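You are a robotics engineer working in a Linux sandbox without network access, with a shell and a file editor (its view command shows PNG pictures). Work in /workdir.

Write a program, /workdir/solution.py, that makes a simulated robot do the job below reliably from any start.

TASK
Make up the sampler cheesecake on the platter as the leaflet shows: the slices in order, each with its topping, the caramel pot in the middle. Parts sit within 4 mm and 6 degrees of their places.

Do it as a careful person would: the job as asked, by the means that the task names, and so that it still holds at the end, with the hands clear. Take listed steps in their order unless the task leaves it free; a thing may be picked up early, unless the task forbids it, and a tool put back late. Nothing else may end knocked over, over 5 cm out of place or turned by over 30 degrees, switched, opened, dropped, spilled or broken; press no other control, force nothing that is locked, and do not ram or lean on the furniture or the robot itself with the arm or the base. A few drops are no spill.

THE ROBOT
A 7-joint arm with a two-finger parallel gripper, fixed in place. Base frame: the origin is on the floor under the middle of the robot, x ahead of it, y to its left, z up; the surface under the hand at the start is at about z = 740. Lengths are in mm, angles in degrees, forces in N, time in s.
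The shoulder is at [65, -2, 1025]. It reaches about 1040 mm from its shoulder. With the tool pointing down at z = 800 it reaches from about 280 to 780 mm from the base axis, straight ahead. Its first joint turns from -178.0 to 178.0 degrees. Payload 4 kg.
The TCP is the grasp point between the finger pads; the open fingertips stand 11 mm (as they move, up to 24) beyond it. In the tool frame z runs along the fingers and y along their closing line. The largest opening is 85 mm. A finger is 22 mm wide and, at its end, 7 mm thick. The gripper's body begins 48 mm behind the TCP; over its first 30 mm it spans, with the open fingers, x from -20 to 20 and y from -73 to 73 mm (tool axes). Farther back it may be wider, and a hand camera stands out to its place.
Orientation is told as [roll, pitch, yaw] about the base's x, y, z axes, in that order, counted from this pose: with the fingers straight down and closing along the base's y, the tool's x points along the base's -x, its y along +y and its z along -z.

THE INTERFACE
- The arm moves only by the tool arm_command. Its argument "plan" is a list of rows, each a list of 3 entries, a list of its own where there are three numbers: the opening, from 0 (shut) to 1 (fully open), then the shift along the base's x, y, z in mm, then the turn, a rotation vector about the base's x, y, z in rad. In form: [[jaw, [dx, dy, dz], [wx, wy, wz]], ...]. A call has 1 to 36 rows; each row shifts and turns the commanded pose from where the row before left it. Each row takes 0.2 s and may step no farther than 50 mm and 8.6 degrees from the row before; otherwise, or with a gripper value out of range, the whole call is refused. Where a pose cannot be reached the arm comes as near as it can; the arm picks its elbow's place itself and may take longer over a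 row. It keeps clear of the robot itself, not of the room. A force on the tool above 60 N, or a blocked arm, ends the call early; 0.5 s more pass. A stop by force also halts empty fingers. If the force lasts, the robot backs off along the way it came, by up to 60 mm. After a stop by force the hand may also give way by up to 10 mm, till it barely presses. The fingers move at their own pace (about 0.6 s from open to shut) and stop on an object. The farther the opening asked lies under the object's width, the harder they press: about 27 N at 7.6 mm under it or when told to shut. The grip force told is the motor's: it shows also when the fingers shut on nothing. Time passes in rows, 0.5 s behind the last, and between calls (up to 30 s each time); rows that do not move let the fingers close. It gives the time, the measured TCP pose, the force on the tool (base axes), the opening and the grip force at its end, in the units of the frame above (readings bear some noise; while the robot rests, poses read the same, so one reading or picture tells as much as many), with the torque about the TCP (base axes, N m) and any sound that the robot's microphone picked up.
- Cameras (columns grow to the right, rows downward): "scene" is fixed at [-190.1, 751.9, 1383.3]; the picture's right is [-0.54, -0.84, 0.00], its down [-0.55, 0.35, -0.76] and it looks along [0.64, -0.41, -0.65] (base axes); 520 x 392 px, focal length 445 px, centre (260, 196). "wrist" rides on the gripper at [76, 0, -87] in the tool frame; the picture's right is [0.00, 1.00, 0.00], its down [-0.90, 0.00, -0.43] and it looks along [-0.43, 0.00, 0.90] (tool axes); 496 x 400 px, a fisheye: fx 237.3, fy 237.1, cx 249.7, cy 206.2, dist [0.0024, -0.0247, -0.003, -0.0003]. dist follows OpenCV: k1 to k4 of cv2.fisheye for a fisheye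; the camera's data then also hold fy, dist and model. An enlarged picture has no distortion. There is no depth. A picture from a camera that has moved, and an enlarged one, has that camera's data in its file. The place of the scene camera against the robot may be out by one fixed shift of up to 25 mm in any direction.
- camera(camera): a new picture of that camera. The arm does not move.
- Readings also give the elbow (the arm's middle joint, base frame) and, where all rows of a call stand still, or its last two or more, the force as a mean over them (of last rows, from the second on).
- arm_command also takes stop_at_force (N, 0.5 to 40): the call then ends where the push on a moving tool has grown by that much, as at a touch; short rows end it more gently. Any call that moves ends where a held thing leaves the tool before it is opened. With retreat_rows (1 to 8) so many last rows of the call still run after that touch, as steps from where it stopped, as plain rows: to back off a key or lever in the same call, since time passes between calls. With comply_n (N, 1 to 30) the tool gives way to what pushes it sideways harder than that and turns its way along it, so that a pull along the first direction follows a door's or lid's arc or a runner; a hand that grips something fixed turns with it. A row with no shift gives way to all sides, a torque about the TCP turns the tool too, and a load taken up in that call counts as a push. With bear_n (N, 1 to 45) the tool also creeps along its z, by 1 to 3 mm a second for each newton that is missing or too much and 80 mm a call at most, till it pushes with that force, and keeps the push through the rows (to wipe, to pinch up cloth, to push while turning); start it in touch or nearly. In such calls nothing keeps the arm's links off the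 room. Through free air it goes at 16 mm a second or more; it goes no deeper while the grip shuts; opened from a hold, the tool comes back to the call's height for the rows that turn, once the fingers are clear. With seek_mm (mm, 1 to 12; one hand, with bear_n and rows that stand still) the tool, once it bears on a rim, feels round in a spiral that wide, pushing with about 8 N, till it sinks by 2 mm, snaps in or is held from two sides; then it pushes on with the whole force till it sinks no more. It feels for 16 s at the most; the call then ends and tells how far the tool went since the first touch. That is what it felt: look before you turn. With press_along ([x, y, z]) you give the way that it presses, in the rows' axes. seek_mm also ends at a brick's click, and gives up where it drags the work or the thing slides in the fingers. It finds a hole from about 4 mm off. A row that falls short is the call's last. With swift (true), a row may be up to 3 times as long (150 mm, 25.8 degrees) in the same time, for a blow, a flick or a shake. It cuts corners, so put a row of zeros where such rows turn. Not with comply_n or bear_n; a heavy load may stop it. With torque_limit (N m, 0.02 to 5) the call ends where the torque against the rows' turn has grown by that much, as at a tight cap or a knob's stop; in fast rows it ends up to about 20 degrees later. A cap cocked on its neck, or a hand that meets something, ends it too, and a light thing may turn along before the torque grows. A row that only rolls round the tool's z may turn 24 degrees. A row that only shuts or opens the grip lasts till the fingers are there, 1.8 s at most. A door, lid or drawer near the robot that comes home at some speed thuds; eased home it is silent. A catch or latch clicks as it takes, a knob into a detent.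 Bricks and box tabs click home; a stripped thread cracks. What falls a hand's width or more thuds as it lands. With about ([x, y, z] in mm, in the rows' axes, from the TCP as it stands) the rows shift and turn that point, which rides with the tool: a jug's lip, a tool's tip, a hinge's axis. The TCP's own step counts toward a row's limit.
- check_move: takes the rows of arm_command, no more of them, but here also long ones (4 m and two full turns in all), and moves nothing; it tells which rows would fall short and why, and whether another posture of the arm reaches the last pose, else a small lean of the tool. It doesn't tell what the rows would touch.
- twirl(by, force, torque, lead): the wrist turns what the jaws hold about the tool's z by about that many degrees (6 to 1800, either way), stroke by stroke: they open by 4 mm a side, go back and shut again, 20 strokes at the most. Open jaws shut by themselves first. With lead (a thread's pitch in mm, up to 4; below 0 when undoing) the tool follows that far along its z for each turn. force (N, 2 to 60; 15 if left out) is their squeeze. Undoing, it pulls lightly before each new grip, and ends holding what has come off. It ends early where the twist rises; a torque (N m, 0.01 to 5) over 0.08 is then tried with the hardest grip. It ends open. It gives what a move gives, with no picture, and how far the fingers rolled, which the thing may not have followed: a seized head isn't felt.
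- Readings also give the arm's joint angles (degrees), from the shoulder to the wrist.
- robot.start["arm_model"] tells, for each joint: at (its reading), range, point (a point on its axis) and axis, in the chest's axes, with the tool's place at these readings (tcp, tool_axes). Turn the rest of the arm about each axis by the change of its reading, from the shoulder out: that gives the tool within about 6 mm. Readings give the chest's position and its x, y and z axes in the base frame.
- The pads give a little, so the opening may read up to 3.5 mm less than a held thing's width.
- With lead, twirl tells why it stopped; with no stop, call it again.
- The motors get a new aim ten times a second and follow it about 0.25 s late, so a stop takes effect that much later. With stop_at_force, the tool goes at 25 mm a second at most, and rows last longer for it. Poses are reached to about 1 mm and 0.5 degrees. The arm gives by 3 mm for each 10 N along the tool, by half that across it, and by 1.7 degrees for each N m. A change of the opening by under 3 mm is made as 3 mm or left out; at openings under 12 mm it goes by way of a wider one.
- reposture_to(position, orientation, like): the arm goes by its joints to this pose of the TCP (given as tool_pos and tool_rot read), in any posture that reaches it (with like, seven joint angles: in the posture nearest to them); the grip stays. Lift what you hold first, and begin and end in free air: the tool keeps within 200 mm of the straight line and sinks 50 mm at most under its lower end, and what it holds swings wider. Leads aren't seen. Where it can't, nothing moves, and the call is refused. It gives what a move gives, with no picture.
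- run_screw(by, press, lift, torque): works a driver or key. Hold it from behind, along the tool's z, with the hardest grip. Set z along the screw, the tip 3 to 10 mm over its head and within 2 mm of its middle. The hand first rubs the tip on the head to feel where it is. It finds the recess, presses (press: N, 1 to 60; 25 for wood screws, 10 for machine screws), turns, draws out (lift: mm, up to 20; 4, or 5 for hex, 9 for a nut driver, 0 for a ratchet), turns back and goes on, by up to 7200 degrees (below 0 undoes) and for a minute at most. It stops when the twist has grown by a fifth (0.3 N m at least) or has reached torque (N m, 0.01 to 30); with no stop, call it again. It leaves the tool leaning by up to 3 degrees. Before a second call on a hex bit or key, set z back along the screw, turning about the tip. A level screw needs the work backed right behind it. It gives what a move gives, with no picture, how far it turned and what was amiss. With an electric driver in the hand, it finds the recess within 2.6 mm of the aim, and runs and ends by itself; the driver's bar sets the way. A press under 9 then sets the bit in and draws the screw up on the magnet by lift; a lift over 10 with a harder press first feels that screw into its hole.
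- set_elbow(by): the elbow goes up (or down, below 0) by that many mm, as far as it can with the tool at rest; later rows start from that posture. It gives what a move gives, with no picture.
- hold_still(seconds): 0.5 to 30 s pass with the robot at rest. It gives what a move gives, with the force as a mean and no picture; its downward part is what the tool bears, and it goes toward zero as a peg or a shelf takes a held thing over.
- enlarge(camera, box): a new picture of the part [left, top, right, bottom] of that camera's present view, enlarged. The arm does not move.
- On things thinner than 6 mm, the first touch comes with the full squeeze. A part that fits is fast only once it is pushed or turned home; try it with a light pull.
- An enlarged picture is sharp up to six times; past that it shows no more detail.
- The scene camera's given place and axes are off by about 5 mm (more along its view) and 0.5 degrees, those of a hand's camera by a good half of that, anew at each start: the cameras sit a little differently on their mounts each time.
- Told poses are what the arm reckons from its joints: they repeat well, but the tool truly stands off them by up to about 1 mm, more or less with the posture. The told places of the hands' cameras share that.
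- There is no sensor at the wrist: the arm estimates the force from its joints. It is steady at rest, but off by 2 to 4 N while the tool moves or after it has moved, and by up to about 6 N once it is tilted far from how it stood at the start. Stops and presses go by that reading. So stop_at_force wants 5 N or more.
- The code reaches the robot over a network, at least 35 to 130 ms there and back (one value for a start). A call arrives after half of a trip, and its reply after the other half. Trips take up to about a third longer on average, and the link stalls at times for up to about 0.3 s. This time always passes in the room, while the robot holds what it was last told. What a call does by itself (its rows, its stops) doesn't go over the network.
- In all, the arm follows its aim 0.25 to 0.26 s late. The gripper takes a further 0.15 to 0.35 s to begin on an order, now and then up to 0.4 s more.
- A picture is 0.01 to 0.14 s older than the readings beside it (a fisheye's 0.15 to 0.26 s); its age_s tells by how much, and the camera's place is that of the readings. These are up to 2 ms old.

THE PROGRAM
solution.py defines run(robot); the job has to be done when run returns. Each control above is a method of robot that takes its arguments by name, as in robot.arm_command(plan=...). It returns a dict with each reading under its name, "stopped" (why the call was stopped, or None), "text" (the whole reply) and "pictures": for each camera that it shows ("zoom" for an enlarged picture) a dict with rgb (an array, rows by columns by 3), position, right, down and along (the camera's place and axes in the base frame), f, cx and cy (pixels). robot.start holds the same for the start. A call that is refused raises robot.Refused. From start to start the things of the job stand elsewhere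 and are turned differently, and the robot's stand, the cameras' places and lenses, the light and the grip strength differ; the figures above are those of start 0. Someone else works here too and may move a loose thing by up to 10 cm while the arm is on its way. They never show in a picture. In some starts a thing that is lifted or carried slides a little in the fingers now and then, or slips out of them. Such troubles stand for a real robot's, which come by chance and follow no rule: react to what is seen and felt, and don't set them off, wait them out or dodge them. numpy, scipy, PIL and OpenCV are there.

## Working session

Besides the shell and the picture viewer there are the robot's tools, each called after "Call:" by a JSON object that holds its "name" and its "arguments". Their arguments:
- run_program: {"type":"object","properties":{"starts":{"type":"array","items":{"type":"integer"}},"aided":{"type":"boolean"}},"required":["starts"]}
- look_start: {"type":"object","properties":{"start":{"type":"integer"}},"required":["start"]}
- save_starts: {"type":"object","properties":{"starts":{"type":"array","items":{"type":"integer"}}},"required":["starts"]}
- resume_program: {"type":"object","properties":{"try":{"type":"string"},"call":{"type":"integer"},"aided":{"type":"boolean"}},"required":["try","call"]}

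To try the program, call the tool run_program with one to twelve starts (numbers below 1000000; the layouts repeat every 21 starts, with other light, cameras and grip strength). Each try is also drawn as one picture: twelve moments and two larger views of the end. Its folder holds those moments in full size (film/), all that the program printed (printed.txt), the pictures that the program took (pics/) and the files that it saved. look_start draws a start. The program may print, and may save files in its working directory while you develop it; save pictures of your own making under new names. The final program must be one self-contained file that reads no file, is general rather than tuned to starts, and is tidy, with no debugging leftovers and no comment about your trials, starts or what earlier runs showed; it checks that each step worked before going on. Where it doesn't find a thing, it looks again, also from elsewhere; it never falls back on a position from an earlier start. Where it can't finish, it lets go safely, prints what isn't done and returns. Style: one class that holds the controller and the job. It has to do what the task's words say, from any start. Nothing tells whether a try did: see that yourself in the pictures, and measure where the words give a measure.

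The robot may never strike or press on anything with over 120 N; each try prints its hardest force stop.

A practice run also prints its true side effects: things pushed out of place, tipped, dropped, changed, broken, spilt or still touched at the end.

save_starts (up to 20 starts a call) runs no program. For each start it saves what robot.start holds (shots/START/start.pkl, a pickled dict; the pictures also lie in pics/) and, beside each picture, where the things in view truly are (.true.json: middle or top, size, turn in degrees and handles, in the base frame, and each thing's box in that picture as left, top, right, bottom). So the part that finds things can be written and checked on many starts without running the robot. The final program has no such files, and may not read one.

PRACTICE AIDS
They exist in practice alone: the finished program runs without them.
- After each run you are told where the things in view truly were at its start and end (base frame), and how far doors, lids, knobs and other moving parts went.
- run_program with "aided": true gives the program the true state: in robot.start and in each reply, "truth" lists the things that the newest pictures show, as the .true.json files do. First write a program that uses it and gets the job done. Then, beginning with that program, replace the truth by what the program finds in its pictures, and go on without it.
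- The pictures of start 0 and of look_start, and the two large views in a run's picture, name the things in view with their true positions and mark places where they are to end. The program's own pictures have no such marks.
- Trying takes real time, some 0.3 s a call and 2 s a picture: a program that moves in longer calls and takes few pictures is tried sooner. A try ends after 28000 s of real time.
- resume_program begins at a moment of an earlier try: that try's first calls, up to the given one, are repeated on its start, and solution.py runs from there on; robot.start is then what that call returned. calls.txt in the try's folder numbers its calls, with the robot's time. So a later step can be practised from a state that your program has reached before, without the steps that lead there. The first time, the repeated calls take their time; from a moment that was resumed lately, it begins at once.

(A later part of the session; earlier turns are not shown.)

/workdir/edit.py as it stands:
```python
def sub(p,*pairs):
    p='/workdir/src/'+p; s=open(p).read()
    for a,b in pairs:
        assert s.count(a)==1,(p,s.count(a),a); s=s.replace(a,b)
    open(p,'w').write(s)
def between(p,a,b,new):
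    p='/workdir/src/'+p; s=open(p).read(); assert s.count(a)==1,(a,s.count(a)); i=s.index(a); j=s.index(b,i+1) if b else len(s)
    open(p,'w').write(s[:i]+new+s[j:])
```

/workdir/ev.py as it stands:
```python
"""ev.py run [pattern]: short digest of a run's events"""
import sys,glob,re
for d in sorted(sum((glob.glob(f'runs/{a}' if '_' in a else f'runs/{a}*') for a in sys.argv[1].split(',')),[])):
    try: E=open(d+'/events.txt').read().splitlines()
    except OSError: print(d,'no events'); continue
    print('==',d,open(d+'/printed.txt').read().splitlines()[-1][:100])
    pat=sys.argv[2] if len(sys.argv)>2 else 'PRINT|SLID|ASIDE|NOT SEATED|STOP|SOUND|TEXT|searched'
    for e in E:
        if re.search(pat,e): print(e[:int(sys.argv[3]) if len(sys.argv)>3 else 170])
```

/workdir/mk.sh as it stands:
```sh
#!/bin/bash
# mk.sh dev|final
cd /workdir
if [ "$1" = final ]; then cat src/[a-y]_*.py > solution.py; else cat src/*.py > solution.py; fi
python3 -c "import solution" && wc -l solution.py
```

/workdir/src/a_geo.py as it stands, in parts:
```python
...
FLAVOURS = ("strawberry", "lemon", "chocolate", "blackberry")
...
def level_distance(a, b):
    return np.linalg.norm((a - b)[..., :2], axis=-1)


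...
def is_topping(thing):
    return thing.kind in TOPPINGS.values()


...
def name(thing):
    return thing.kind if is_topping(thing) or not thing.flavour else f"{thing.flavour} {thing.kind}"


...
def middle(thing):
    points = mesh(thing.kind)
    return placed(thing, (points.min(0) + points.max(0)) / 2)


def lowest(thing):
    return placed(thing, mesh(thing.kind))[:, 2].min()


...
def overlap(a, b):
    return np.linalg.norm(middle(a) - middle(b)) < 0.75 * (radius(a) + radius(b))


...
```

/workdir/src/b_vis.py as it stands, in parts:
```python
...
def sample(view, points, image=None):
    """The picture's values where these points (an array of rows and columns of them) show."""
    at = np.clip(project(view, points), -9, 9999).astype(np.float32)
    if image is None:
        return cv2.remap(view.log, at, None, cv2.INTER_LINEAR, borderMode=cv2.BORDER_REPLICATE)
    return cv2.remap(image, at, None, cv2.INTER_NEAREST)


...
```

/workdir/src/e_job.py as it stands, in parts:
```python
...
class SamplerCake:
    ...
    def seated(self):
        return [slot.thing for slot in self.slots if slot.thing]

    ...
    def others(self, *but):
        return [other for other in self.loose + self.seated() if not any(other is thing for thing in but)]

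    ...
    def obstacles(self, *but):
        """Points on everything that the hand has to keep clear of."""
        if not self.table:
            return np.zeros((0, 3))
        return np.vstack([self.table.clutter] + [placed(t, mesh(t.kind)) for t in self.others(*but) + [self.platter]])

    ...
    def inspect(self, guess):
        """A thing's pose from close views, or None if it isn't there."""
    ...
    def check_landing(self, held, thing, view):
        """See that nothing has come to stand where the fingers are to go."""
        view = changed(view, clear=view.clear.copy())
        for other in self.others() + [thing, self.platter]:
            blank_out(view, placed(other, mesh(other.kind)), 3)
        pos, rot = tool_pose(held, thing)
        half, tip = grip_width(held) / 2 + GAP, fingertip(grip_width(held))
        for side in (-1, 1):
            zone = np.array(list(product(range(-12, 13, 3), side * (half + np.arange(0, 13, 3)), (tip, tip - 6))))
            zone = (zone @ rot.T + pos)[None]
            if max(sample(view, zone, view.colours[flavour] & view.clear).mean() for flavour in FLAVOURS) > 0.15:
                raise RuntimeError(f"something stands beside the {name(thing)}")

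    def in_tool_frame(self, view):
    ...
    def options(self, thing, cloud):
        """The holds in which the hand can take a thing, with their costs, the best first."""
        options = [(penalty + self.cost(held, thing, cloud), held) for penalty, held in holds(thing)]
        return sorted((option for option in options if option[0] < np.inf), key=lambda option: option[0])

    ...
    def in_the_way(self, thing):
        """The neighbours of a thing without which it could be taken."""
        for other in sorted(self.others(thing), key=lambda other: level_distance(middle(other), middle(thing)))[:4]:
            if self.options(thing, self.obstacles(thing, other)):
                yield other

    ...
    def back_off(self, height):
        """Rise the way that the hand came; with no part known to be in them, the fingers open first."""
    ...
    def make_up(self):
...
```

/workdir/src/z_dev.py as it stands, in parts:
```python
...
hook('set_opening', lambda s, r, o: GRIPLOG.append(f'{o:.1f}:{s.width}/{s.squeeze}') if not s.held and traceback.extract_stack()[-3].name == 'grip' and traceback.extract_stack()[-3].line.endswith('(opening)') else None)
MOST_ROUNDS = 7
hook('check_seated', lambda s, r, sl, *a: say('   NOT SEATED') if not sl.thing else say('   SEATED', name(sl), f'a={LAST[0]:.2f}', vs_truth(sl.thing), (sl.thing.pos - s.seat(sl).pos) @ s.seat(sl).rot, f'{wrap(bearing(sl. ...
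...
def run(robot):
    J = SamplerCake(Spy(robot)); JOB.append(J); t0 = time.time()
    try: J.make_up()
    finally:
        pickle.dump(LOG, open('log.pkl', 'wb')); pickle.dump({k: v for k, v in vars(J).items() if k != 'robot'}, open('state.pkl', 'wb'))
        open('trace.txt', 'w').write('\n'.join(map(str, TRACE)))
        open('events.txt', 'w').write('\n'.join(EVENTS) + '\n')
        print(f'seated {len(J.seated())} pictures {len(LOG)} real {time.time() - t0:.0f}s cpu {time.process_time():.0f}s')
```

View /workdir/v/a.png

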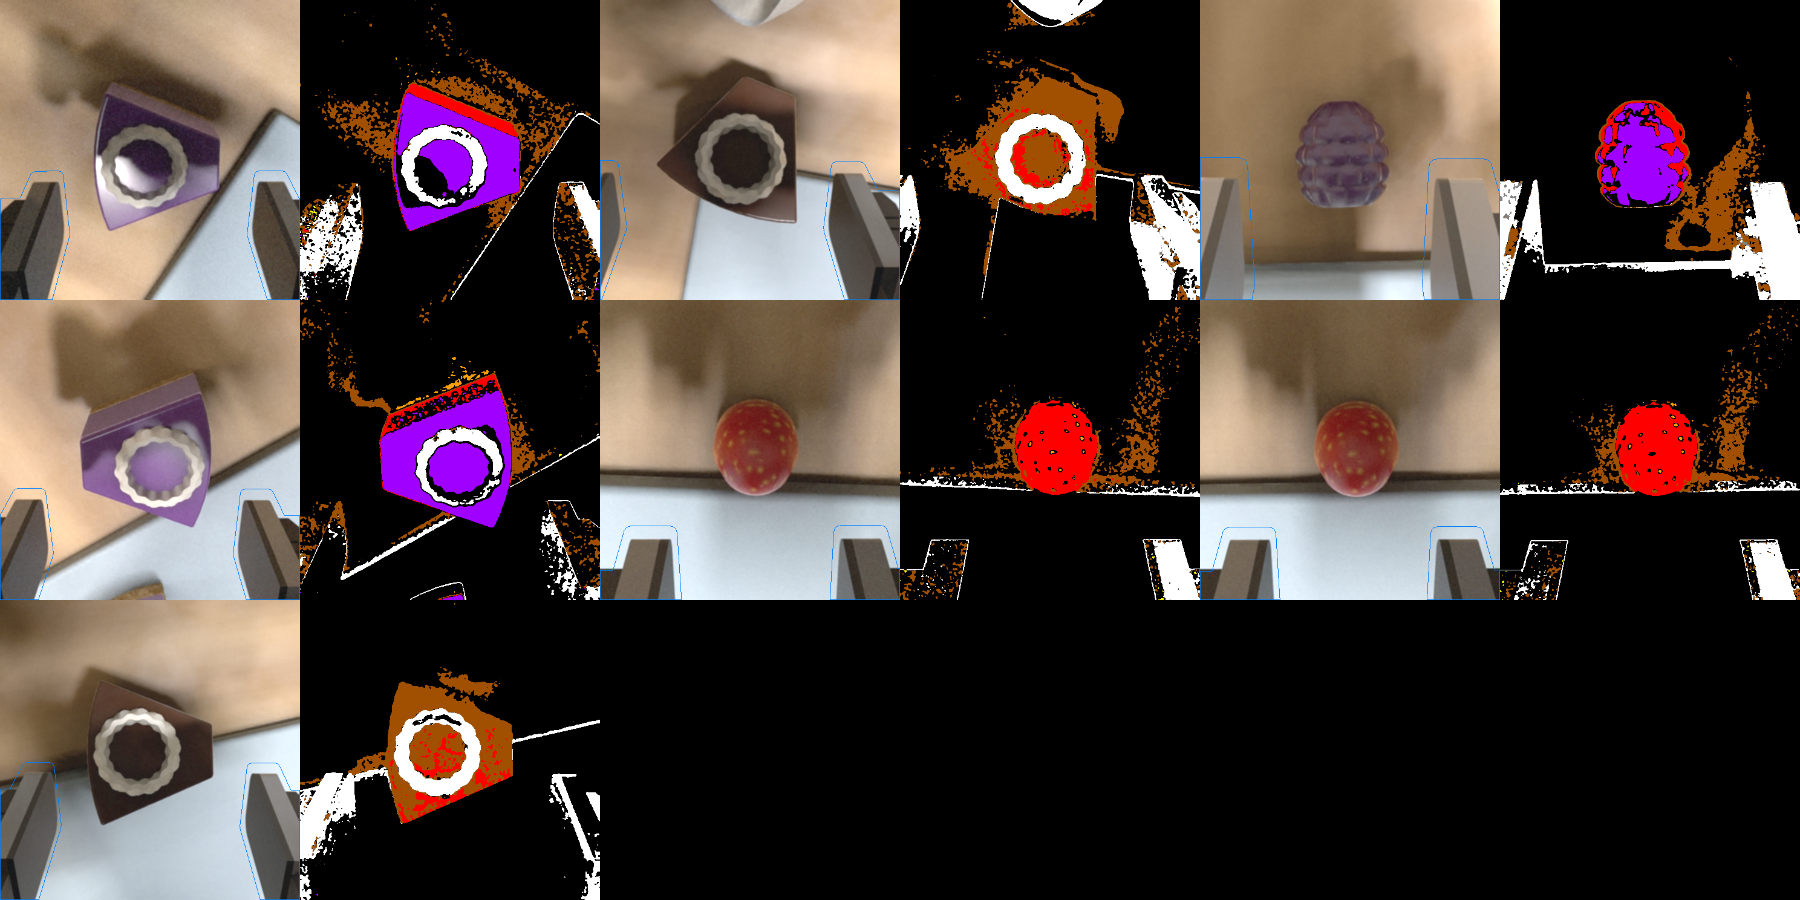

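```bash
cd /workdir && python3 - <<'E'
from edit import *
sub('e_job.py',('''            if max(sample(view, zone, view.colours[flavour] & view.clear).mean() for flavour in FLAVOURS) > 0.15:
                raise RuntimeError(f"something stands beside the {name(thing)}")
''','''            for flavour in FLAVOURS:
                shade = 0.45 * (flavour == "chocolate")     # wood in the shade looks much like it
                if sample(view, zone, view.colours[flavour] & view.clear).mean() > 0.15 + shade:
                    raise RuntimeError(f"something stands beside the {name(thing)}")
'''))
E
python3 ev.py 023_start34 . 170 | awk '/SEATED strawberry a/{c++} c>=2' | grep -v "SEATED.*slice\|confirm" | head -64 | cut -c1-165;  python3 ev.py 023_start10 . 170 | grep -A12 "^\[533"| cut -c1-165
```

```text
[496 p176 t823]    SEATED strawberry a=0.80 d=[-0.1  0.6  0.3] tilt 0/0  [-0.4  0.4  0. ] 
[496 p176 t823] hold blackberry slant 0 pos [ 0.  -0.  30.8] polar [678.8 189.1] lean 0
[503 p178 t837]    grip 21.0 ['19.8:20.0/1.6', '18.8:20.0/3.3']
[504 p178 t839]    goal seat polar [652.8 192.3] lean 0
[506 p179 t844]    in hand SLID a=0.65 20.0 3.3 d=[-196.3  444.   108.4] tilt 12/0 
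[506 p179 t844]    goal seat polar [648.5 192.3] lean 12
[508 p180 t846]    in hand  a=0.71 20.0 2.6 d=[-196.4  443.6  110. ] tilt 0/0 
[518 p182 t858]    SEATED blackberry a=0.52 d=[-196.9  444.6   48.3] tilt 0/0  [-0.   0.8  0. ] 
[518 p182 t858] hold blackberry slant 0 pos [ 0.   0.  30.8] polar [635.7 223.1] lean 0
[525 p184 t874]    grip 21.0 ['19.8:20.4/1.3', '19.2:20.4/2.3']
[526 p184 t876]    goal seat polar [574.4 185.4] lean 0
[528 p185 t880]    in hand  a=0.64 20.4 2.8 d=[-0.9 -0.2  0.1] tilt 0/0 
[537 p187 t891]    SEATED blackberry a=0.67 d=[-1.4 -0.5  0.3] tilt 0/0  [ 0.8 -0.4  0. ] 
[537 p187 t891] hold meringue slant 108 pos [-10.5   0.   16.4] polar [654.8 147.8] lean 2
[544 p189 t910]    grip 21.0 ['19.8:20.9/2.2']
[545 p189 t912]    goal ASIDE [ 84.5 608.3 754. ] tilt 110 polar [609.5  93.4] lean 2
[547 p190 t920]    in hand  a=0.66 20.9 2.7 d=[-0.   0.6 -1.5] tilt 110/113 
[558 p193 t938] inspect meringue [ 84.5 608.3 754. ] tilt 111 z 740.0 0.86 d=[-0.  -0.3  1.1] tilt 111/116 
[558 p193 t938] hold meringue slant 54 pos [ 3.9 -0.  27.7] polar [608.8 270.8] lean 57
[567 p195 t957]    grip 21.0 ['19.8:20.0/1.5', '18.8:20.0/3.2']
[568 p195 t959]    goal ASIDE [100.3 608.3 745. ] tilt 16 polar [610.8  95. ] lean 38
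[570 p196 t966]    in hand  a=0.74 20.0 3.1 d=[ 1.3 -0.3  0. ] tilt 16/20 
[581 p199 t986] inspect meringue [100.3 608.3 745. ] tilt 0 z 740.0 0.78 d=[-1.3  0.   0. ] tilt 0/0 
[581 p199 t986] hold meringue slant 0 pos [ 0.   0.  30.8] polar [609.4 180.7] lean 0
[588 p201 t1001]    grip 21.0 ['19.8:20.0/0.7', '18.8:20.0/2.5']
[589 p201 t1003]    goal seat polar [658.  169.9] lean 0
[591 p202 t1008]    in hand  a=0.88 20.0 2.8 d=[-0.3  0.7  0.3] tilt 0/0 
[599 p204 t1018]    SEATED meringue a=0.61 d=[-1.   0.  -0.2] tilt 0/0  [-0.2 -0.1  0. ] 
[599 p204 t1018] hold meringue slant 0 pos [ 0.   0.  30.8] polar [468.9 119.2] lean 0
[606 p206 t1032]    grip 21.0 ['19.8:20.0/1.0', '18.8:20.0/2.8']
[607 p206 t1034]    goal seat polar [568.2 191.8] lean 0
[609 p207 t1038]    in hand  a=0.85 20.0 2.5 d=[-0.2 -0.4  0.4] tilt 0/0 
[615 p209 t1046]    SEATED meringue a=0.50 d=[-0.4 -0.1 -0.2] tilt 0/0  [-0.1  0.5  0. ] 
[624 p213 t1058] platter [500.6 424.2 740. ] d=[-0.4  0.2  0.5] tilt 0/0 dyaw -0.5
[624 p213 t1058]    SEATED caramel pot a=0.72 no truth [-0.6  0.6  0. ] 
[624 p213 t1058]    SEATED truffle a=0.65 d=[-0.5  0.2 -0.6] tilt 0/0  [0.5 0.9 0. ] 
[624 p213 t1058]    SEATED truffle a=0.69 d=[-0.9 -0.3 -0.6] tilt 0/0  [-0.4  0.4  0. ] 
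[624 p213 t1058]    SEATED strawberry a=0.66 d=[-0.2 -0.   0.3] tilt 0/0  [-0.5 -0.4  0. ] 
[624 p213 t1058]    SEATED strawberry a=0.67 d=[-0.2  1.3  0.3] tilt 0/0  [-0.8  1.7  0. ] 
[630 p216 t1067] inspect blackberry [498.6 485.6 787.8] tilt 175 z 783.3 0.76 d=[ -5.4 121.1  -4. ] tilt 175/0 
[630 p216 t1067]    NOT SEATED
[630 p216 t1067]    SEATED blackberry a=0.68 d=[-1.2 -0.   0.3] tilt 0/0  [0.7 0.3 0. ] 
[630 p216 t1067]    SEATED meringue a=0.61 d=[-0.8 -0.5 -0.2] tilt 0/0  [-0.2  0.2  0. ] 
[630 p216 t1067]    SEATED meringue a=0.58 d=[-1.  -0.6 -0.2] tilt 0/0  [-0.6  0.6  0. ] 
[648 p225 t1092] survey 1 right -45.1 wall 471
[648 p225 t1092] searched cake 1
[648 p225 t1092] hold blackberry None
[648 p225 t1092] hold blackberry slice None
[648 p225 t1092] PRINT Looking again, as no blackberry can be taken.
[657 p229 t1120] platter [500.7 424.3 740. ] d=[-0.3  0.3  0.5] tilt 0/0 dyaw -0.5
[657 p229 t1120]    SEATED caramel pot a=0.71 no truth [-0.6  0.6  0. ] 
[657 p229 t1120]    SEATED truffle a=0.66 d=[-0.5  0.3 -0.6] tilt 0/0  [0.4 1.1 0. ] 
[657 p229 t1120]    SEATED truffle a=0.66 d=[-0.9 -0.3 -0.6] tilt 0/0  [-0.4  0.4  0. ] 
[657 p229 t1120]    SEATED strawberry a=0.67 d=[-0.1 -0.2  0.3] tilt 0/0  [-0.5 -0.5  0. ] 
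[657 p229 t1120]    SEATED strawberry a=0.64 d=[-0.1  1.4  0.3] tilt 0/0  [-0.8  1.7  0. ] 
[657 p229 t1120]    SEATED blackberry a=0.69 d=[-1.1  0.1  0.3] tilt 0/0  [0.8 0.5 0. ] 
[657 p229 t1120]    SEATED meringue a=0.61 d=[-0.6 -0.5 -0.2] tilt 0/0  [-0.2  0.2  0. ] 
[657 p229 t1120]    SEATED meringue a=0.57 d=[-1.  -0.7 -0.2] tilt 0/0  [-0.7  0.5  0. ] 
[677 p238 t1147] survey 0 right -45.1 wall 471
[683 p241 t1160] inspect blackberry [500.1 485.5 788.7] tilt 0 z 787.8 0.73 d=[ -5.2 120.8   0.3] tilt 0/0 
[683 p241 t1160] searched cake 1
[683 p241 t1160] hold blackberry slant 0 pos [ 0.   0.  32.3] polar [655.3 172.1] lean 0
[691 p243 t1175]    grip 21.0 ['19.8:20.4/1.1', '19.2:20.0/2.8']
[692 p243 t1177]    goal seat polar [652.7 177.4] lean 0
[533 p171 t952]    grip 21.0 ['19.8:19.9/1.0', '18.7:19.9/1.6']
[534 p171 t954]    goal ASIDE [312.  427.8 751.8] tilt 8 polar [496.7  91.5] lean 22
[538 p172 t964]    in hand  a=0.90 19.9 2.2 d=[0.1 0.1 0.4] tilt 8/10 
[549 p175 t984] inspect meringue [312.  427.8 751.8] None 0.19 
[549 p175 t984] PRINT Looking again, as the meringue isn't where it was left.
[558 p179 t999] platter [546.3 306.8 740. ] d=[ 0.3 -0.2  0.5] tilt 0/0 dyaw 0.0
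[558 p179 t999]    SEATED strawberry slice a=0.71 d=[-0.4 -1.1 -0.4] tilt 0/0 dyaw -0.4 [ 0.3 -1.2  0. ] -0.4
[558 p179 t999]    SEATED strawberry slice a=0.72 d=[-0.  -1.1 -0.4] tilt 0/0 dyaw 0.2 [-0.3  0.9  0. ] 0.2
[558 p179 t999]    SEATED lemon slice a=0.73 d=[-0.1 -0.3 -0.4] tilt 0/0 dyaw 0.1 [-0.4 -0.1  0. ] 0.1
[558 p179 t999]    SEATED lemon slice a=0.72 d=[ 0.5 -0.4 -0.4] tilt 0/0 dyaw -0.5 [-0.3  0.2  0. ] -0.5
[558 p179 t999]    SEATED chocolate slice a=0.63 d=[ 0.5 -0.4 -0.4] tilt 0/0 dyaw -0.3 [ 0.1 -0.3  0. ] -0.3
[558 p179 t999]    SEATED chocolate slice a=0.70 d=[ 0.2  0.  -0.4] tilt 0/0 dyaw 0.3 [ 0.1 -0.2  0. ] 0.3
[558 p179 t999]    SEATED blackberry slice a=0.66 d=[-0.2 -0.6 -0.4] tilt 0/0 dyaw 0.7 [-0.4  0.5  0. ] 0.7
```

```bash
cd /workdir && python3 - <<'E'
from edit import *
sub('e_job.py',('''        """The neighbours of a thing without which it could be taken."""
        for other in sorted(self.others(thing), key=lambda other: level_distance(middle(other), middle(thing)))[:4]:
            if self.options(thing, self.obstacles(thing, other)):
''','''        """The neighbours of a thing without which it could be taken, and on which nothing lies."""
        for other in sorted(self.others(thing), key=lambda other: level_distance(middle(other), middle(thing)))[:4]:
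            laden = any(overlap(top, other) and lowest(top) > middle(other)[2] for top in self.others())
            if not laden and self.options(thing, self.obstacles(thing, other)):
'''))
sub('z_dev.py',('''    try: J.make_up()
''','''    try:
        J.make_up()
        for t in J.seated():
            if is_topping(t) and EXTRA: J.inspect(t)
        J.back_off(950)
'''),('MOST_ROUNDS = 7','MOST_ROUNDS = 7; EXTRA = True'))
E
./mk.sh dev; grep -n "SQUEEZE\b" src/*.py | head
```

```text
1478 solution.py
src/d_plan.py:9:TOUCH, MOST_SQUEEZE = 0.4, 6.0          # grip forces in N; more would dent soft food
src/e_job.py:479:            if held.kind != "pot" and (self.squeeze > MOST_SQUEEZE or self.width > opening + 2.5):
```

Call:
{"name": "run_program", "arguments": {"starts": [37,22,24,2,5,6,8,9], "aided": true}}

```text
start 37: the program ran to its end; ended at 1043 s after 576 calls; force stops 0; side effects: none; picture: runs/024_start37/film.png
truly, at the start (base frame, mm): ribbed platter middle [463.0, 322.0, 748.0], turned -45.0 degrees; strawberry cheesecake slice middle [353.0, 419.0, 771.0], turned -168.0 degrees; lemon cheesecake slice middle [145.0, 407.0, 771.0], turned 66.0 degrees; chocolate cheesecake slice middle [333.0, 642.0, 771.0], turned 28.0 degrees; blackberry cheesecake slice middle [165.0, 547.0, 761.0], turned -44.0 degrees; strawberry cheesecake slice middle [263.0, 562.0, 771.0], turned -66.0 degrees; lemon cheesecake slice middle [386.0, 527.0, 771.0], turned 69.0 degrees; chocolate cheesecake slice middle [195.0, 334.0, 771.0], turned 105.0 degrees; blackberry cheesecake slice middle [223.0, 479.0, 771.0], turned 135.0 degrees; strawberry middle [689.0, 28.0, 750.0], turned -14.0 degrees; meringue middle [607.0, 161.0,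 763.0], turned -10.0 degrees; truffle middle [457.0, 102.0, 761.0], turned -93.0 degrees; blackberry middle [540.0, -11.0, 751.0], turned 176.0 degrees; strawberry middle [713.0, 201.0, 763.0], turned -75.0 degrees; meringue middle [463.0, 160.0, 750.0], turned -135.0 degrees; truffle middle [648.0, 279.0, 761.0], turned -157.0 degrees
truly, at the end (base frame, mm): ribbed platter middle [463.0, 322.0, 748.0], turned -45.0 degrees; strawberry cheesecake slice middle [423.0, 361.0, 773.0], turned 135.0 degrees; lemon cheesecake slice middle [408.0, 322.0, 773.0], turned -180.0 degrees; chocolate cheesecake slice middle [502.0, 360.0, 773.0], turned 45.0 degrees; blackberry cheesecake slice middle [463.0, 376.0, 773.0], turned 90.0 degrees; strawberry cheesecake slice middle [502.0, 282.0, 773.0], turned -45.0 degrees; lemon cheesecake slice middle [518.0, 321.0, 773.0], turned 0.0 degrees; chocolate cheesecake slice middle [424.0, 282.0, 773.0], turned -134.0 degrees; blackberry cheesecake slice middle [463.0, 266.0, 773.0], turned -89.0 degrees; strawberry middle [504.0, 278.0, 801.0], turned 109.0 degrees; meringue middle [522.0, 322.0, 801.0], turned 23.0 degrees; truffle middle [505.0, 363.0, 799.0], turned -62.0 degrees; blackberry middle [463.0, 381.0, 799.0], turned 167.0 degrees; strawberry middle [419.0, 364.0, 801.0], turned -47.0 degrees; meringue middle [403.0, 323.0, 801.0], turned 127.0 degrees; truffle middle [421.0, 280.0, 799.0], turned -138.0 degrees
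The cheesecake is made up.
seated 17 pictures 203 real 853s cpu 129s

start 22: the program ran to its end; ended at 1000 s after 556 calls; force stops 0; side effects: none; picture: runs/024_start22/film.png
truly, at the start (base frame, mm): ribbed platter middle [509.0, 364.0, 748.0], turned -50.0 degrees; strawberry cheesecake slice middle [418.0, 509.0, 771.0], turned 9.0 degrees; lemon cheesecake slice middle [170.0, 461.0, 771.0], turned 16.0 degrees; chocolate cheesecake slice middle [374.0, 665.0, 771.0], turned -160.0 degrees; blackberry cheesecake slice middle [248.0, 635.0, 761.0], turned 13.0 degrees; strawberry cheesecake slice middle [352.0, 572.0, 771.0], turned -155.0 degrees; lemon cheesecake slice middle [457.0, 586.0, 771.0], turned 137.0 degrees; chocolate cheesecake slice middle [253.0, 372.0, 771.0], turned -88.0 degrees; blackberry cheesecake slice middle [269.0, 523.0, 771.0], turned 137.0 degrees; meringue middle [605.0, 199.0, 763.0], turned -118.0 degrees; truffle middle [549.0, 87.0, 761.0], turned 89.0 degrees; blackberry middle [567.0, -17.0, 750.0], turned 133.0 degrees; strawberry middle [749.0, 107.0, 753.0], turned -165.0 degrees; meringue middle [476.0, 169.0, 753.0], turned 81.0 degrees; truffle middle [699.0, 148.0, 761.0], turned -177.0 degrees; blackberry middle [801.0, 118.0, 750.0], turned -123.0 degrees
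truly, at the end (base frame, mm): ribbed platter middle [509.0, 364.0, 748.0], turned -50.0 degrees; strawberry cheesecake slice middle [544.0, 321.0, 773.0], turned -50.0 degrees; lemon cheesecake slice middle [454.0, 369.0, 773.0], turned 175.0 degrees; chocolate cheesecake slice middle [551.0, 399.0, 773.0], turned 40.0 degrees; blackberry cheesecake slice middle [514.0, 419.0, 773.0], turned 85.0 degrees; strawberry cheesecake slice middle [474.0, 406.0, 773.0], turned 130.0 degrees; lemon cheesecake slice middle [564.0, 359.0, 773.0], turned -5.0 degrees; chocolate cheesecake slice middle [467.0, 328.0, 773.0], turned -140.0 degrees; blackberry cheesecake slice middle [504.0, 309.0, 773.0], turned -95.0 degrees; strawberry middle [470.0, 409.0, 801.0], turned 3.0 degrees; meringue middle [569.0, 359.0, 801.0], turned -92.0 degrees; truffle middle [464.0, 325.0, 799.0], turned 123.0 degrees; blackberry middle [515.0, 424.0, 799.0], turned -123.0 degrees; strawberry middle [548.0, 318.0, 801.0], turned -105.0 degrees; meringue middle [449.0, 369.0, 801.0], turned 158.0 degrees; truffle middle [555.0, 403.0, 799.0], turned -146.0 degrees
The cheesecake is made up.
seated 17 pictures 197 real 829s cpu 111s

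start 24: the program ran to its end; ended at 1066 s after 590 calls; force stops 0; side effects: none; picture: runs/024_start24/film.png
truly, at the start (base frame, mm): ribbed platter middle [570.0, -105.0, 748.0], turned -91.0 degrees; strawberry cheesecake slice middle [512.0, 48.0, 771.0], turned -100.0 degrees; lemon cheesecake slice middle [403.0, 196.0, 771.0], turned -127.0 degrees; chocolate cheesecake slice middle [679.0, 175.0, 771.0], turned 87.0 degrees; blackberry cheesecake slice middle [687.0, 267.0, 761.0], turned -122.0 degrees; strawberry cheesecake slice middle [592.0, 179.0, 771.0], turned 87.0 degrees; lemon cheesecake slice middle [574.0, 258.0, 765.0], turned -168.0 degrees; chocolate cheesecake slice middle [379.0, 89.0, 771.0], turned 100.0 degrees; blackberry cheesecake slice middle [509.0, 144.0, 771.0], turned -56.0 degrees; strawberry middle [471.0, -448.0, 753.0], turned -66.0 degrees; meringue middle [479.0, -313.0, 763.0], turned 152.0 degrees; truffle middle [359.0, -371.0, 751.0], turned -10.0 degrees; blackberry middle [341.0, -306.0, 750.0], turned 78.0 degrees; strawberry middle [475.0, -357.0, 763.0], turned 4.0 degrees; meringue middle [392.0, -256.0, 763.0], turned -10.0 degrees; truffle middle [624.0, -268.0, 761.0], turned -97.0 degrees
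truly, at the end (base frame, mm): ribbed platter middle [570.0, -105.0, 748.0], turned -91.0 degrees; strawberry cheesecake slice middle [571.0, -50.0, 773.0], turned 91.0 degrees; lemon cheesecake slice middle [532.0, -65.0, 773.0], turned 135.0 degrees; chocolate cheesecake slice middle [626.0, -105.0, 773.0], turned 0.0 degrees; blackberry cheesecake slice middle [610.0, -66.0, 773.0], turned 45.0 degrees; strawberry cheesecake slice middle [570.0, -160.0, 773.0], turned -90.0 degrees; lemon cheesecake slice middle [609.0, -144.0, 773.0], turned -45.0 degrees; chocolate cheesecake slice middle [515.0, -105.0, 773.0], turned 179.0 degrees; blackberry cheesecake slice middle [531.0, -143.0, 773.0], turned -135.0 degrees; strawberry middle [572.0, -45.0, 801.0], turned 7.0 degrees; meringue middle [612.0, -148.0, 801.0], turned -176.0 degrees; truffle middle [511.0, -105.0, 799.0], turned -117.0 degrees; blackberry middle [615.0, -63.0, 799.0], turned 11.0 degrees; strawberry middle [570.0, -165.0, 801.0], turned 28.0 degrees; meringue middle [530.0, -62.0, 801.0], turned 20.0 degrees; truffle middle [631.0, -105.0, 799.0], turned -69.0 degrees
The cheesecake is made up.
seated 17 pictures 208 real 911s cpu 124s

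start 2: the program ran to its end; ended at 881 s after 492 calls; force stops 0; side effects: none; picture: runs/024_start2/film.png
truly, at the start (base frame, mm): ribbed platter middle [532.0, 313.0, 748.0], turned 43.0 degrees; strawberry cheesecake slice middle [325.0, 377.0, 771.0], turned 135.0 degrees; lemon cheesecake slice middle [180.0, 408.0, 771.0], turned 154.0 degrees; chocolate cheesecake slice middle [383.0, 615.0, 771.0], turned -36.0 degrees; blackberry cheesecake slice middle [387.0, 439.0, 771.0], turned 135.0 degrees; strawberry cheesecake slice middle [320.0, 505.0, 771.0], turned 135.0 degrees; lemon cheesecake slice middle [460.0, 513.0, 771.0], turned -127.0 degrees; chocolate cheesecake slice middle [255.0, 278.0, 771.0], turned 79.0 degrees; blackberry cheesecake slice middle [234.0, 473.0, 771.0], turned 129.0 degrees; strawberry middle [720.0, 253.0, 763.0], turned -39.0 degrees; meringue middle [706.0, 89.0, 763.0], turned -123.0 degrees; truffle middle [564.0, 47.0, 761.0], turned 34.0 degrees; blackberry middle [507.0, 60.0, 761.0], turned 159.0 degrees; strawberry middle [619.0, 125.0, 763.0], turned -96.0 degrees; meringue middle [668.0, -41.0, 753.0], turned 133.0 degrees; truffle middle [748.0, 150.0, 761.0], turned 43.0 degrees
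truly, at the end (base frame, mm): ribbed platter middle [532.0, 313.0, 748.0], turned 43.0 degrees; strawberry cheesecake slice middle [570.0, 273.0, 773.0], turned -46.0 degrees; lemon cheesecake slice middle [588.0, 312.0, 773.0], turned -2.0 degrees; chocolate cheesecake slice middle [572.0, 351.0, 773.0], turned 43.0 degrees; blackberry cheesecake slice middle [534.0, 369.0, 773.0], turned 89.0 degrees; strawberry cheesecake slice middle [493.0, 353.0, 773.0], turned 133.0 degrees; lemon cheesecake slice middle [478.0, 315.0, 773.0], turned 179.0 degrees; chocolate cheesecake slice middle [492.0, 275.0, 773.0], turned -136.0 degrees; blackberry cheesecake slice middle [531.0, 258.0, 773.0], turned -91.0 degrees; strawberry middle [489.0, 356.0, 801.0], turned -21.0 degrees; meringue middle [592.0, 312.0, 801.0], turned -103.0 degrees; truffle middle [577.0, 354.0, 799.0], turned 57.0 degrees; blackberry middle [531.0, 253.0, 799.0], turned -178.0 degrees; strawberry middle [573.0, 269.0, 801.0], turned -94.0 degrees; meringue middle [473.0, 315.0, 801.0], turned -159.0 degrees; truffle middle [488.0, 272.0, 799.0], turned 58.0 degrees
The cheesecake is made up.
seated 17 pictures 184 real 735s cpu 106s

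start 5: the program ran to its end; ended at 2248 s after 1239 calls; force stops 0; side effects: none; picture: runs/024_start5/film.png
truly, at the start (base frame, mm): ribbed platter middle [619.0, 404.0, 748.0], turned 34.0 degrees; strawberry cheesecake slice middle [395.0, 448.0, 771.0], turned 135.0 degrees; lemon cheesecake slice middle [251.0, 461.0, 771.0], turned -10.0 degrees; chocolate cheesecake slice middle [467.0, 611.0, 771.0], turned 18.0 degrees; blackberry cheesecake slice middle [490.0, 507.0, 771.0], turned 146.0 degrees; strawberry cheesecake slice middle [391.0, 576.0, 771.0], turned 135.0 degrees; lemon cheesecake slice middle [351.0, 671.0, 761.0], turned 30.0 degrees; chocolate cheesecake slice middle [358.0, 344.0, 771.0], turned -138.0 degrees; blackberry cheesecake slice middle [329.0, 514.0, 771.0], turned 135.0 degrees; strawberry middle [793.0, 49.0, 753.0], turned 74.0 degrees; meringue middle [767.0, 208.0, 763.0], turned 31.0 degrees; truffle middle [575.0, 165.0, 761.0], turned 147.0 degrees; blackberry middle [735.0, 14.0, 751.0], turned -175.0 degrees; strawberry middle [853.0, 226.0, 763.0], turned -11.0 degrees; meringue middle [633.0, 69.0, 763.0], turned 31.0 degrees; truffle middle [769.0, 153.0, 761.0], turned -108.0 degrees
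truly, at the end (base frame, mm): ribbed platter middle [619.0, 404.0, 748.0], turned 34.0 degrees; strawberry cheesecake slice middle [650.0, 358.0, 773.0], turned -56.0 degrees; lemon cheesecake slice middle [565.0, 415.0, 773.0], turned 169.0 degrees; chocolate cheesecake slice middle [162.0, 536.0, 761.0], turned 0.0 degrees; blackberry cheesecake slice middle [490.0, 507.0, 771.0], turned 146.0 degrees; strawberry cheesecake slice middle [588.0, 449.0, 773.0], turned 124.0 degrees; lemon cheesecake slice middle [673.0, 392.0, 773.0], turned -11.0 degrees; chocolate cheesecake slice middle [358.0, 344.0, 771.0], turned -138.0 degrees; blackberry cheesecake slice middle [329.0, 514.0, 771.0], turned 135.0 degrees; strawberry middle [793.0, 49.0, 753.0], turned 74.0 degrees; meringue middle [767.0, 208.0, 763.0], turned 31.0 degrees; truffle middle [575.0, 165.0, 761.0], turned 147.0 degrees; blackberry middle [735.0, 14.0, 751.0], turned -175.0 degrees; strawberry middle [853.0, 226.0, 763.0], turned -11.0 degrees; meringue middle [633.0, 69.0, 763.0], turned 31.0 degrees; truffle middle [769.0, 153.0, 761.0], turned -108.0 degrees
Looking again, as the chocolate slice won't sit in its place.
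Looking again, as the chocolate slice won't sit in its place.
Looking again, as the chocolate slice won't sit in its place.
Looking again, as the chocolate slice won't sit in its place.
Looking again, as the chocolate slice won't sit in its place.
Looking again, as the chocolate slice won't sit in its place.
Looking again, as the chocolate slice won't sit in its place.
Not in place: chocolate slice, chocolate slice, blackberry slice, blackberry slice, caramel pot, truffle, truffle, strawberry, strawberry, blackberry, blackberry, meringue, meringue.
seated 4 pictures 421 real 1668s cpu 259s

start 6: the program ran to its end; ended at 1021 s after 577 calls; force stops 0; side effects: none; picture: runs/024_start6/film.png
truly, at the start (base frame, mm): ribbed platter middle [566.0, 420.0, 748.0], turned 50.0 degrees; strawberry cheesecake slice middle [225.0, 621.0, 761.0], turned -76.0 degrees; lemon cheesecake slice middle [181.0, 505.0, 771.0], turned -6.0 degrees; chocolate cheesecake slice middle [435.0, 646.0, 771.0], turned -129.0 degrees; blackberry cheesecake slice middle [413.0, 523.0, 771.0], turned 133.0 degrees; strawberry cheesecake slice middle [349.0, 592.0, 771.0], turned 133.0 degrees; lemon cheesecake slice middle [477.0, 582.0, 771.0], turned 133.0 degrees; chocolate cheesecake slice middle [284.0, 388.0, 771.0], turned 72.0 degrees; blackberry cheesecake slice middle [294.0, 519.0, 771.0], turned 0.0 degrees; strawberry middle [684.0, 307.0, 763.0], turned 13.0 degrees; meringue middle [707.0, 134.0, 763.0], turned -102.0 degrees; truffle middle [711.0, 48.0, 751.0], turned 109.0 degrees; blackberry middle [529.0, 219.0, 750.0], turned -112.0 degrees; strawberry middle [788.0, 268.0, 763.0], turned -124.0 degrees; meringue middle [616.0,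 104.0, 763.0], turned 18.0 degrees; truffle middle [773.0, 348.0, 761.0], turned -44.0 degrees
truly, at the end (base frame, mm): ribbed platter middle [566.0, 420.0, 748.0], turned 50.0 degrees; strawberry cheesecake slice middle [525.0, 456.0, 773.0], turned 140.0 degrees; lemon cheesecake slice middle [512.0, 416.0, 773.0], turned -175.0 degrees; chocolate cheesecake slice middle [530.0, 379.0, 773.0], turned -130.0 degrees; blackberry cheesecake slice middle [562.0, 476.0, 773.0], turned 95.0 degrees; strawberry cheesecake slice middle [609.0, 385.0, 773.0], turned -41.0 degrees; lemon cheesecake slice middle [622.0, 425.0, 773.0], turned 5.0 degrees; chocolate cheesecake slice middle [602.0, 463.0, 773.0], turned 49.0 degrees; blackberry cheesecake slice middle [571.0, 365.0, 773.0], turned -85.0 degrees; strawberry middle [612.0, 382.0, 801.0], turned 18.0 degrees; meringue middle [625.0, 425.0, 801.0], turned -94.0 degrees; truffle middle [527.0, 374.0, 799.0], turned 131.0 degrees; blackberry middle [563.0, 480.0, 799.0], turned -45.0 degrees; strawberry middle [521.0, 459.0, 801.0], turned -94.0 degrees; meringue middle [507.0, 415.0, 801.0], turned 63.0 degrees; truffle middle [605.0, 466.0, 799.0], turned -3.0 degrees
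The cheesecake is made up.
seated 17 pictures 203 real 862s cpu 113s

start 8: the program ran to its end; ended at 897 s after 500 calls; force stops 0; side effects: none; picture: runs/024_start8/film.png
truly, at the start (base frame, mm): ribbed platter middle [502.0, 428.0, 748.0], turned 55.0 degrees; strawberry cheesecake slice middle [288.0, 446.0, 771.0], turned 148.0 degrees; lemon cheesecake slice middle [161.0, 488.0, 771.0], turned 135.0 degrees; chocolate cheesecake slice middle [346.0, 673.0, 771.0], turned 135.0 degrees; blackberry cheesecake slice middle [215.0, 665.0, 761.0], turned -148.0 degrees; strawberry cheesecake slice middle [285.0, 611.0, 771.0], turned 135.0 degrees; lemon cheesecake slice middle [414.0, 626.0, 771.0], turned 126.0 degrees; chocolate cheesecake slice middle [218.0, 389.0, 771.0], turned 19.0 degrees; blackberry cheesecake slice middle [223.0, 550.0, 771.0], turned 135.0 degrees; strawberry middle [566.0, 221.0, 763.0], turned 30.0 degrees; meringue middle [687.0, 261.0, 763.0], turned -3.0 degrees; truffle middle [549.0, 95.0, 761.0], turned -176.0 degrees; blackberry middle [474.0, 161.0, 761.0], turned -48.0 degrees; strawberry middle [579.0, 153.0, 763.0], turned 89.0 degrees; meringue middle [598.0, 68.0, 763.0], turned 147.0 degrees; truffle middle [648.0, 330.0, 761.0], turned -13.0 degrees
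truly, at the end (base frame, mm): ribbed platter middle [502.0, 428.0, 748.0], turned 55.0 degrees; strawberry cheesecake slice middle [457.0, 460.0, 773.0], turned 144.0 degrees; lemon cheesecake slice middle [447.0, 418.0, 773.0], turned -170.0 degrees; chocolate cheesecake slice middle [534.0, 473.0, 773.0], turned 55.0 degrees; blackberry cheesecake slice middle [493.0, 483.0, 773.0], turned 100.0 degrees; strawberry cheesecake slice middle [547.0, 396.0, 773.0], turned -36.0 degrees; lemon cheesecake slice middle [557.0, 438.0, 773.0], turned 9.0 degrees; chocolate cheesecake slice middle [470.0, 383.0, 773.0], turned -126.0 degrees; blackberry cheesecake slice middle [512.0, 373.0, 773.0], turned -80.0 degrees; strawberry middle [453.0, 462.0, 801.0], turned 41.0 degrees; meringue middle [560.0, 437.0, 801.0], turned 31.0 degrees; truffle middle [537.0, 478.0, 799.0], turned -146.0 degrees; blackberry middle [492.0, 488.0, 799.0], turned -19.0 degrees; strawberry middle [551.0, 393.0, 801.0], turned 126.0 degrees; meringue middle [442.0, 417.0, 801.0], turned -164.0 degrees; truffle middle [468.0, 379.0, 799.0], turned -1.0 degrees
The cheesecake is made up.
seated 17 pictures 185 real 760s cpu 110s

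start 9: the program ran to its end; ended at 965 s after 537 calls; force stops 0; side effects: none; picture: runs/024_start9/film.png
truly, at the start (base frame, mm): ribbed platter middle [464.0, 401.0, 748.0], turned -45.0 degrees; strawberry cheesecake slice middle [251.0, 467.0, 771.0], turned -101.0 degrees; lemon cheesecake slice middle [125.0, 495.0, 771.0], turned 158.0 degrees; chocolate cheesecake slice middle [362.0, 691.0, 771.0], turned -94.0 degrees; blackberry cheesecake slice middle [343.0, 564.0, 771.0], turned -114.0 degrees; strawberry cheesecake slice middle [246.0, 626.0, 771.0], turned -137.0 degrees; lemon cheesecake slice middle [413.0, 607.0, 771.0], turned 135.0 degrees; chocolate cheesecake slice middle [199.0, 402.0, 771.0], turned -43.0 degrees; blackberry cheesecake slice middle [223.0, 550.0, 771.0], turned 135.0 degrees; strawberry middle [592.0, 185.0, 763.0], turned 29.0 degrees; meringue middle [687.0, 80.0, 753.0], turned 53.0 degrees; truffle middle [619.0, 17.0, 751.0], turned 98.0 degrees; blackberry middle [525.0, 67.0, 750.0], turned 112.0 degrees; strawberry middle [560.0, 222.0, 763.0], turned -77.0 degrees; meringue middle [452.0, 189.0, 763.0], turned -174.0 degrees; truffle middle [682.0, 216.0, 761.0], turned -133.0 degrees
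truly, at the end (base frame, mm): ribbed platter middle [464.0, 401.0, 748.0], turned -45.0 degrees; strawberry cheesecake slice middle [502.0, 363.0, 773.0], turned -45.0 degrees; lemon cheesecake slice middle [408.0, 402.0, 773.0], turned 180.0 degrees; chocolate cheesecake slice middle [502.0, 441.0, 773.0], turned 45.0 degrees; blackberry cheesecake slice middle [464.0, 347.0, 773.0], turned -90.0 degrees; strawberry cheesecake slice middle [424.0, 441.0, 773.0], turned 135.0 degrees; lemon cheesecake slice middle [518.0, 401.0, 773.0], turned 0.0 degrees; chocolate cheesecake slice middle [425.0, 362.0, 773.0], turned -135.0 degrees; blackberry cheesecake slice middle [464.0, 457.0, 773.0], turned 90.0 degrees; strawberry middle [420.0, 445.0, 801.0], turned 54.0 degrees; meringue middle [524.0, 401.0, 801.0], turned 90.0 degrees; truffle middle [505.0, 444.0, 799.0], turned 127.0 degrees; blackberry middle [465.0, 343.0, 799.0], turned 110.0 degrees; strawberry middle [506.0, 360.0, 801.0], turned -55.0 degrees; meringue middle [404.0, 402.0, 801.0], turned -161.0 degrees; truffle middle [421.0, 358.0, 799.0], turned -122.0 degrees
The cheesecake is made up.
seated 17 pictures 197 real 781s cpu 116s
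```

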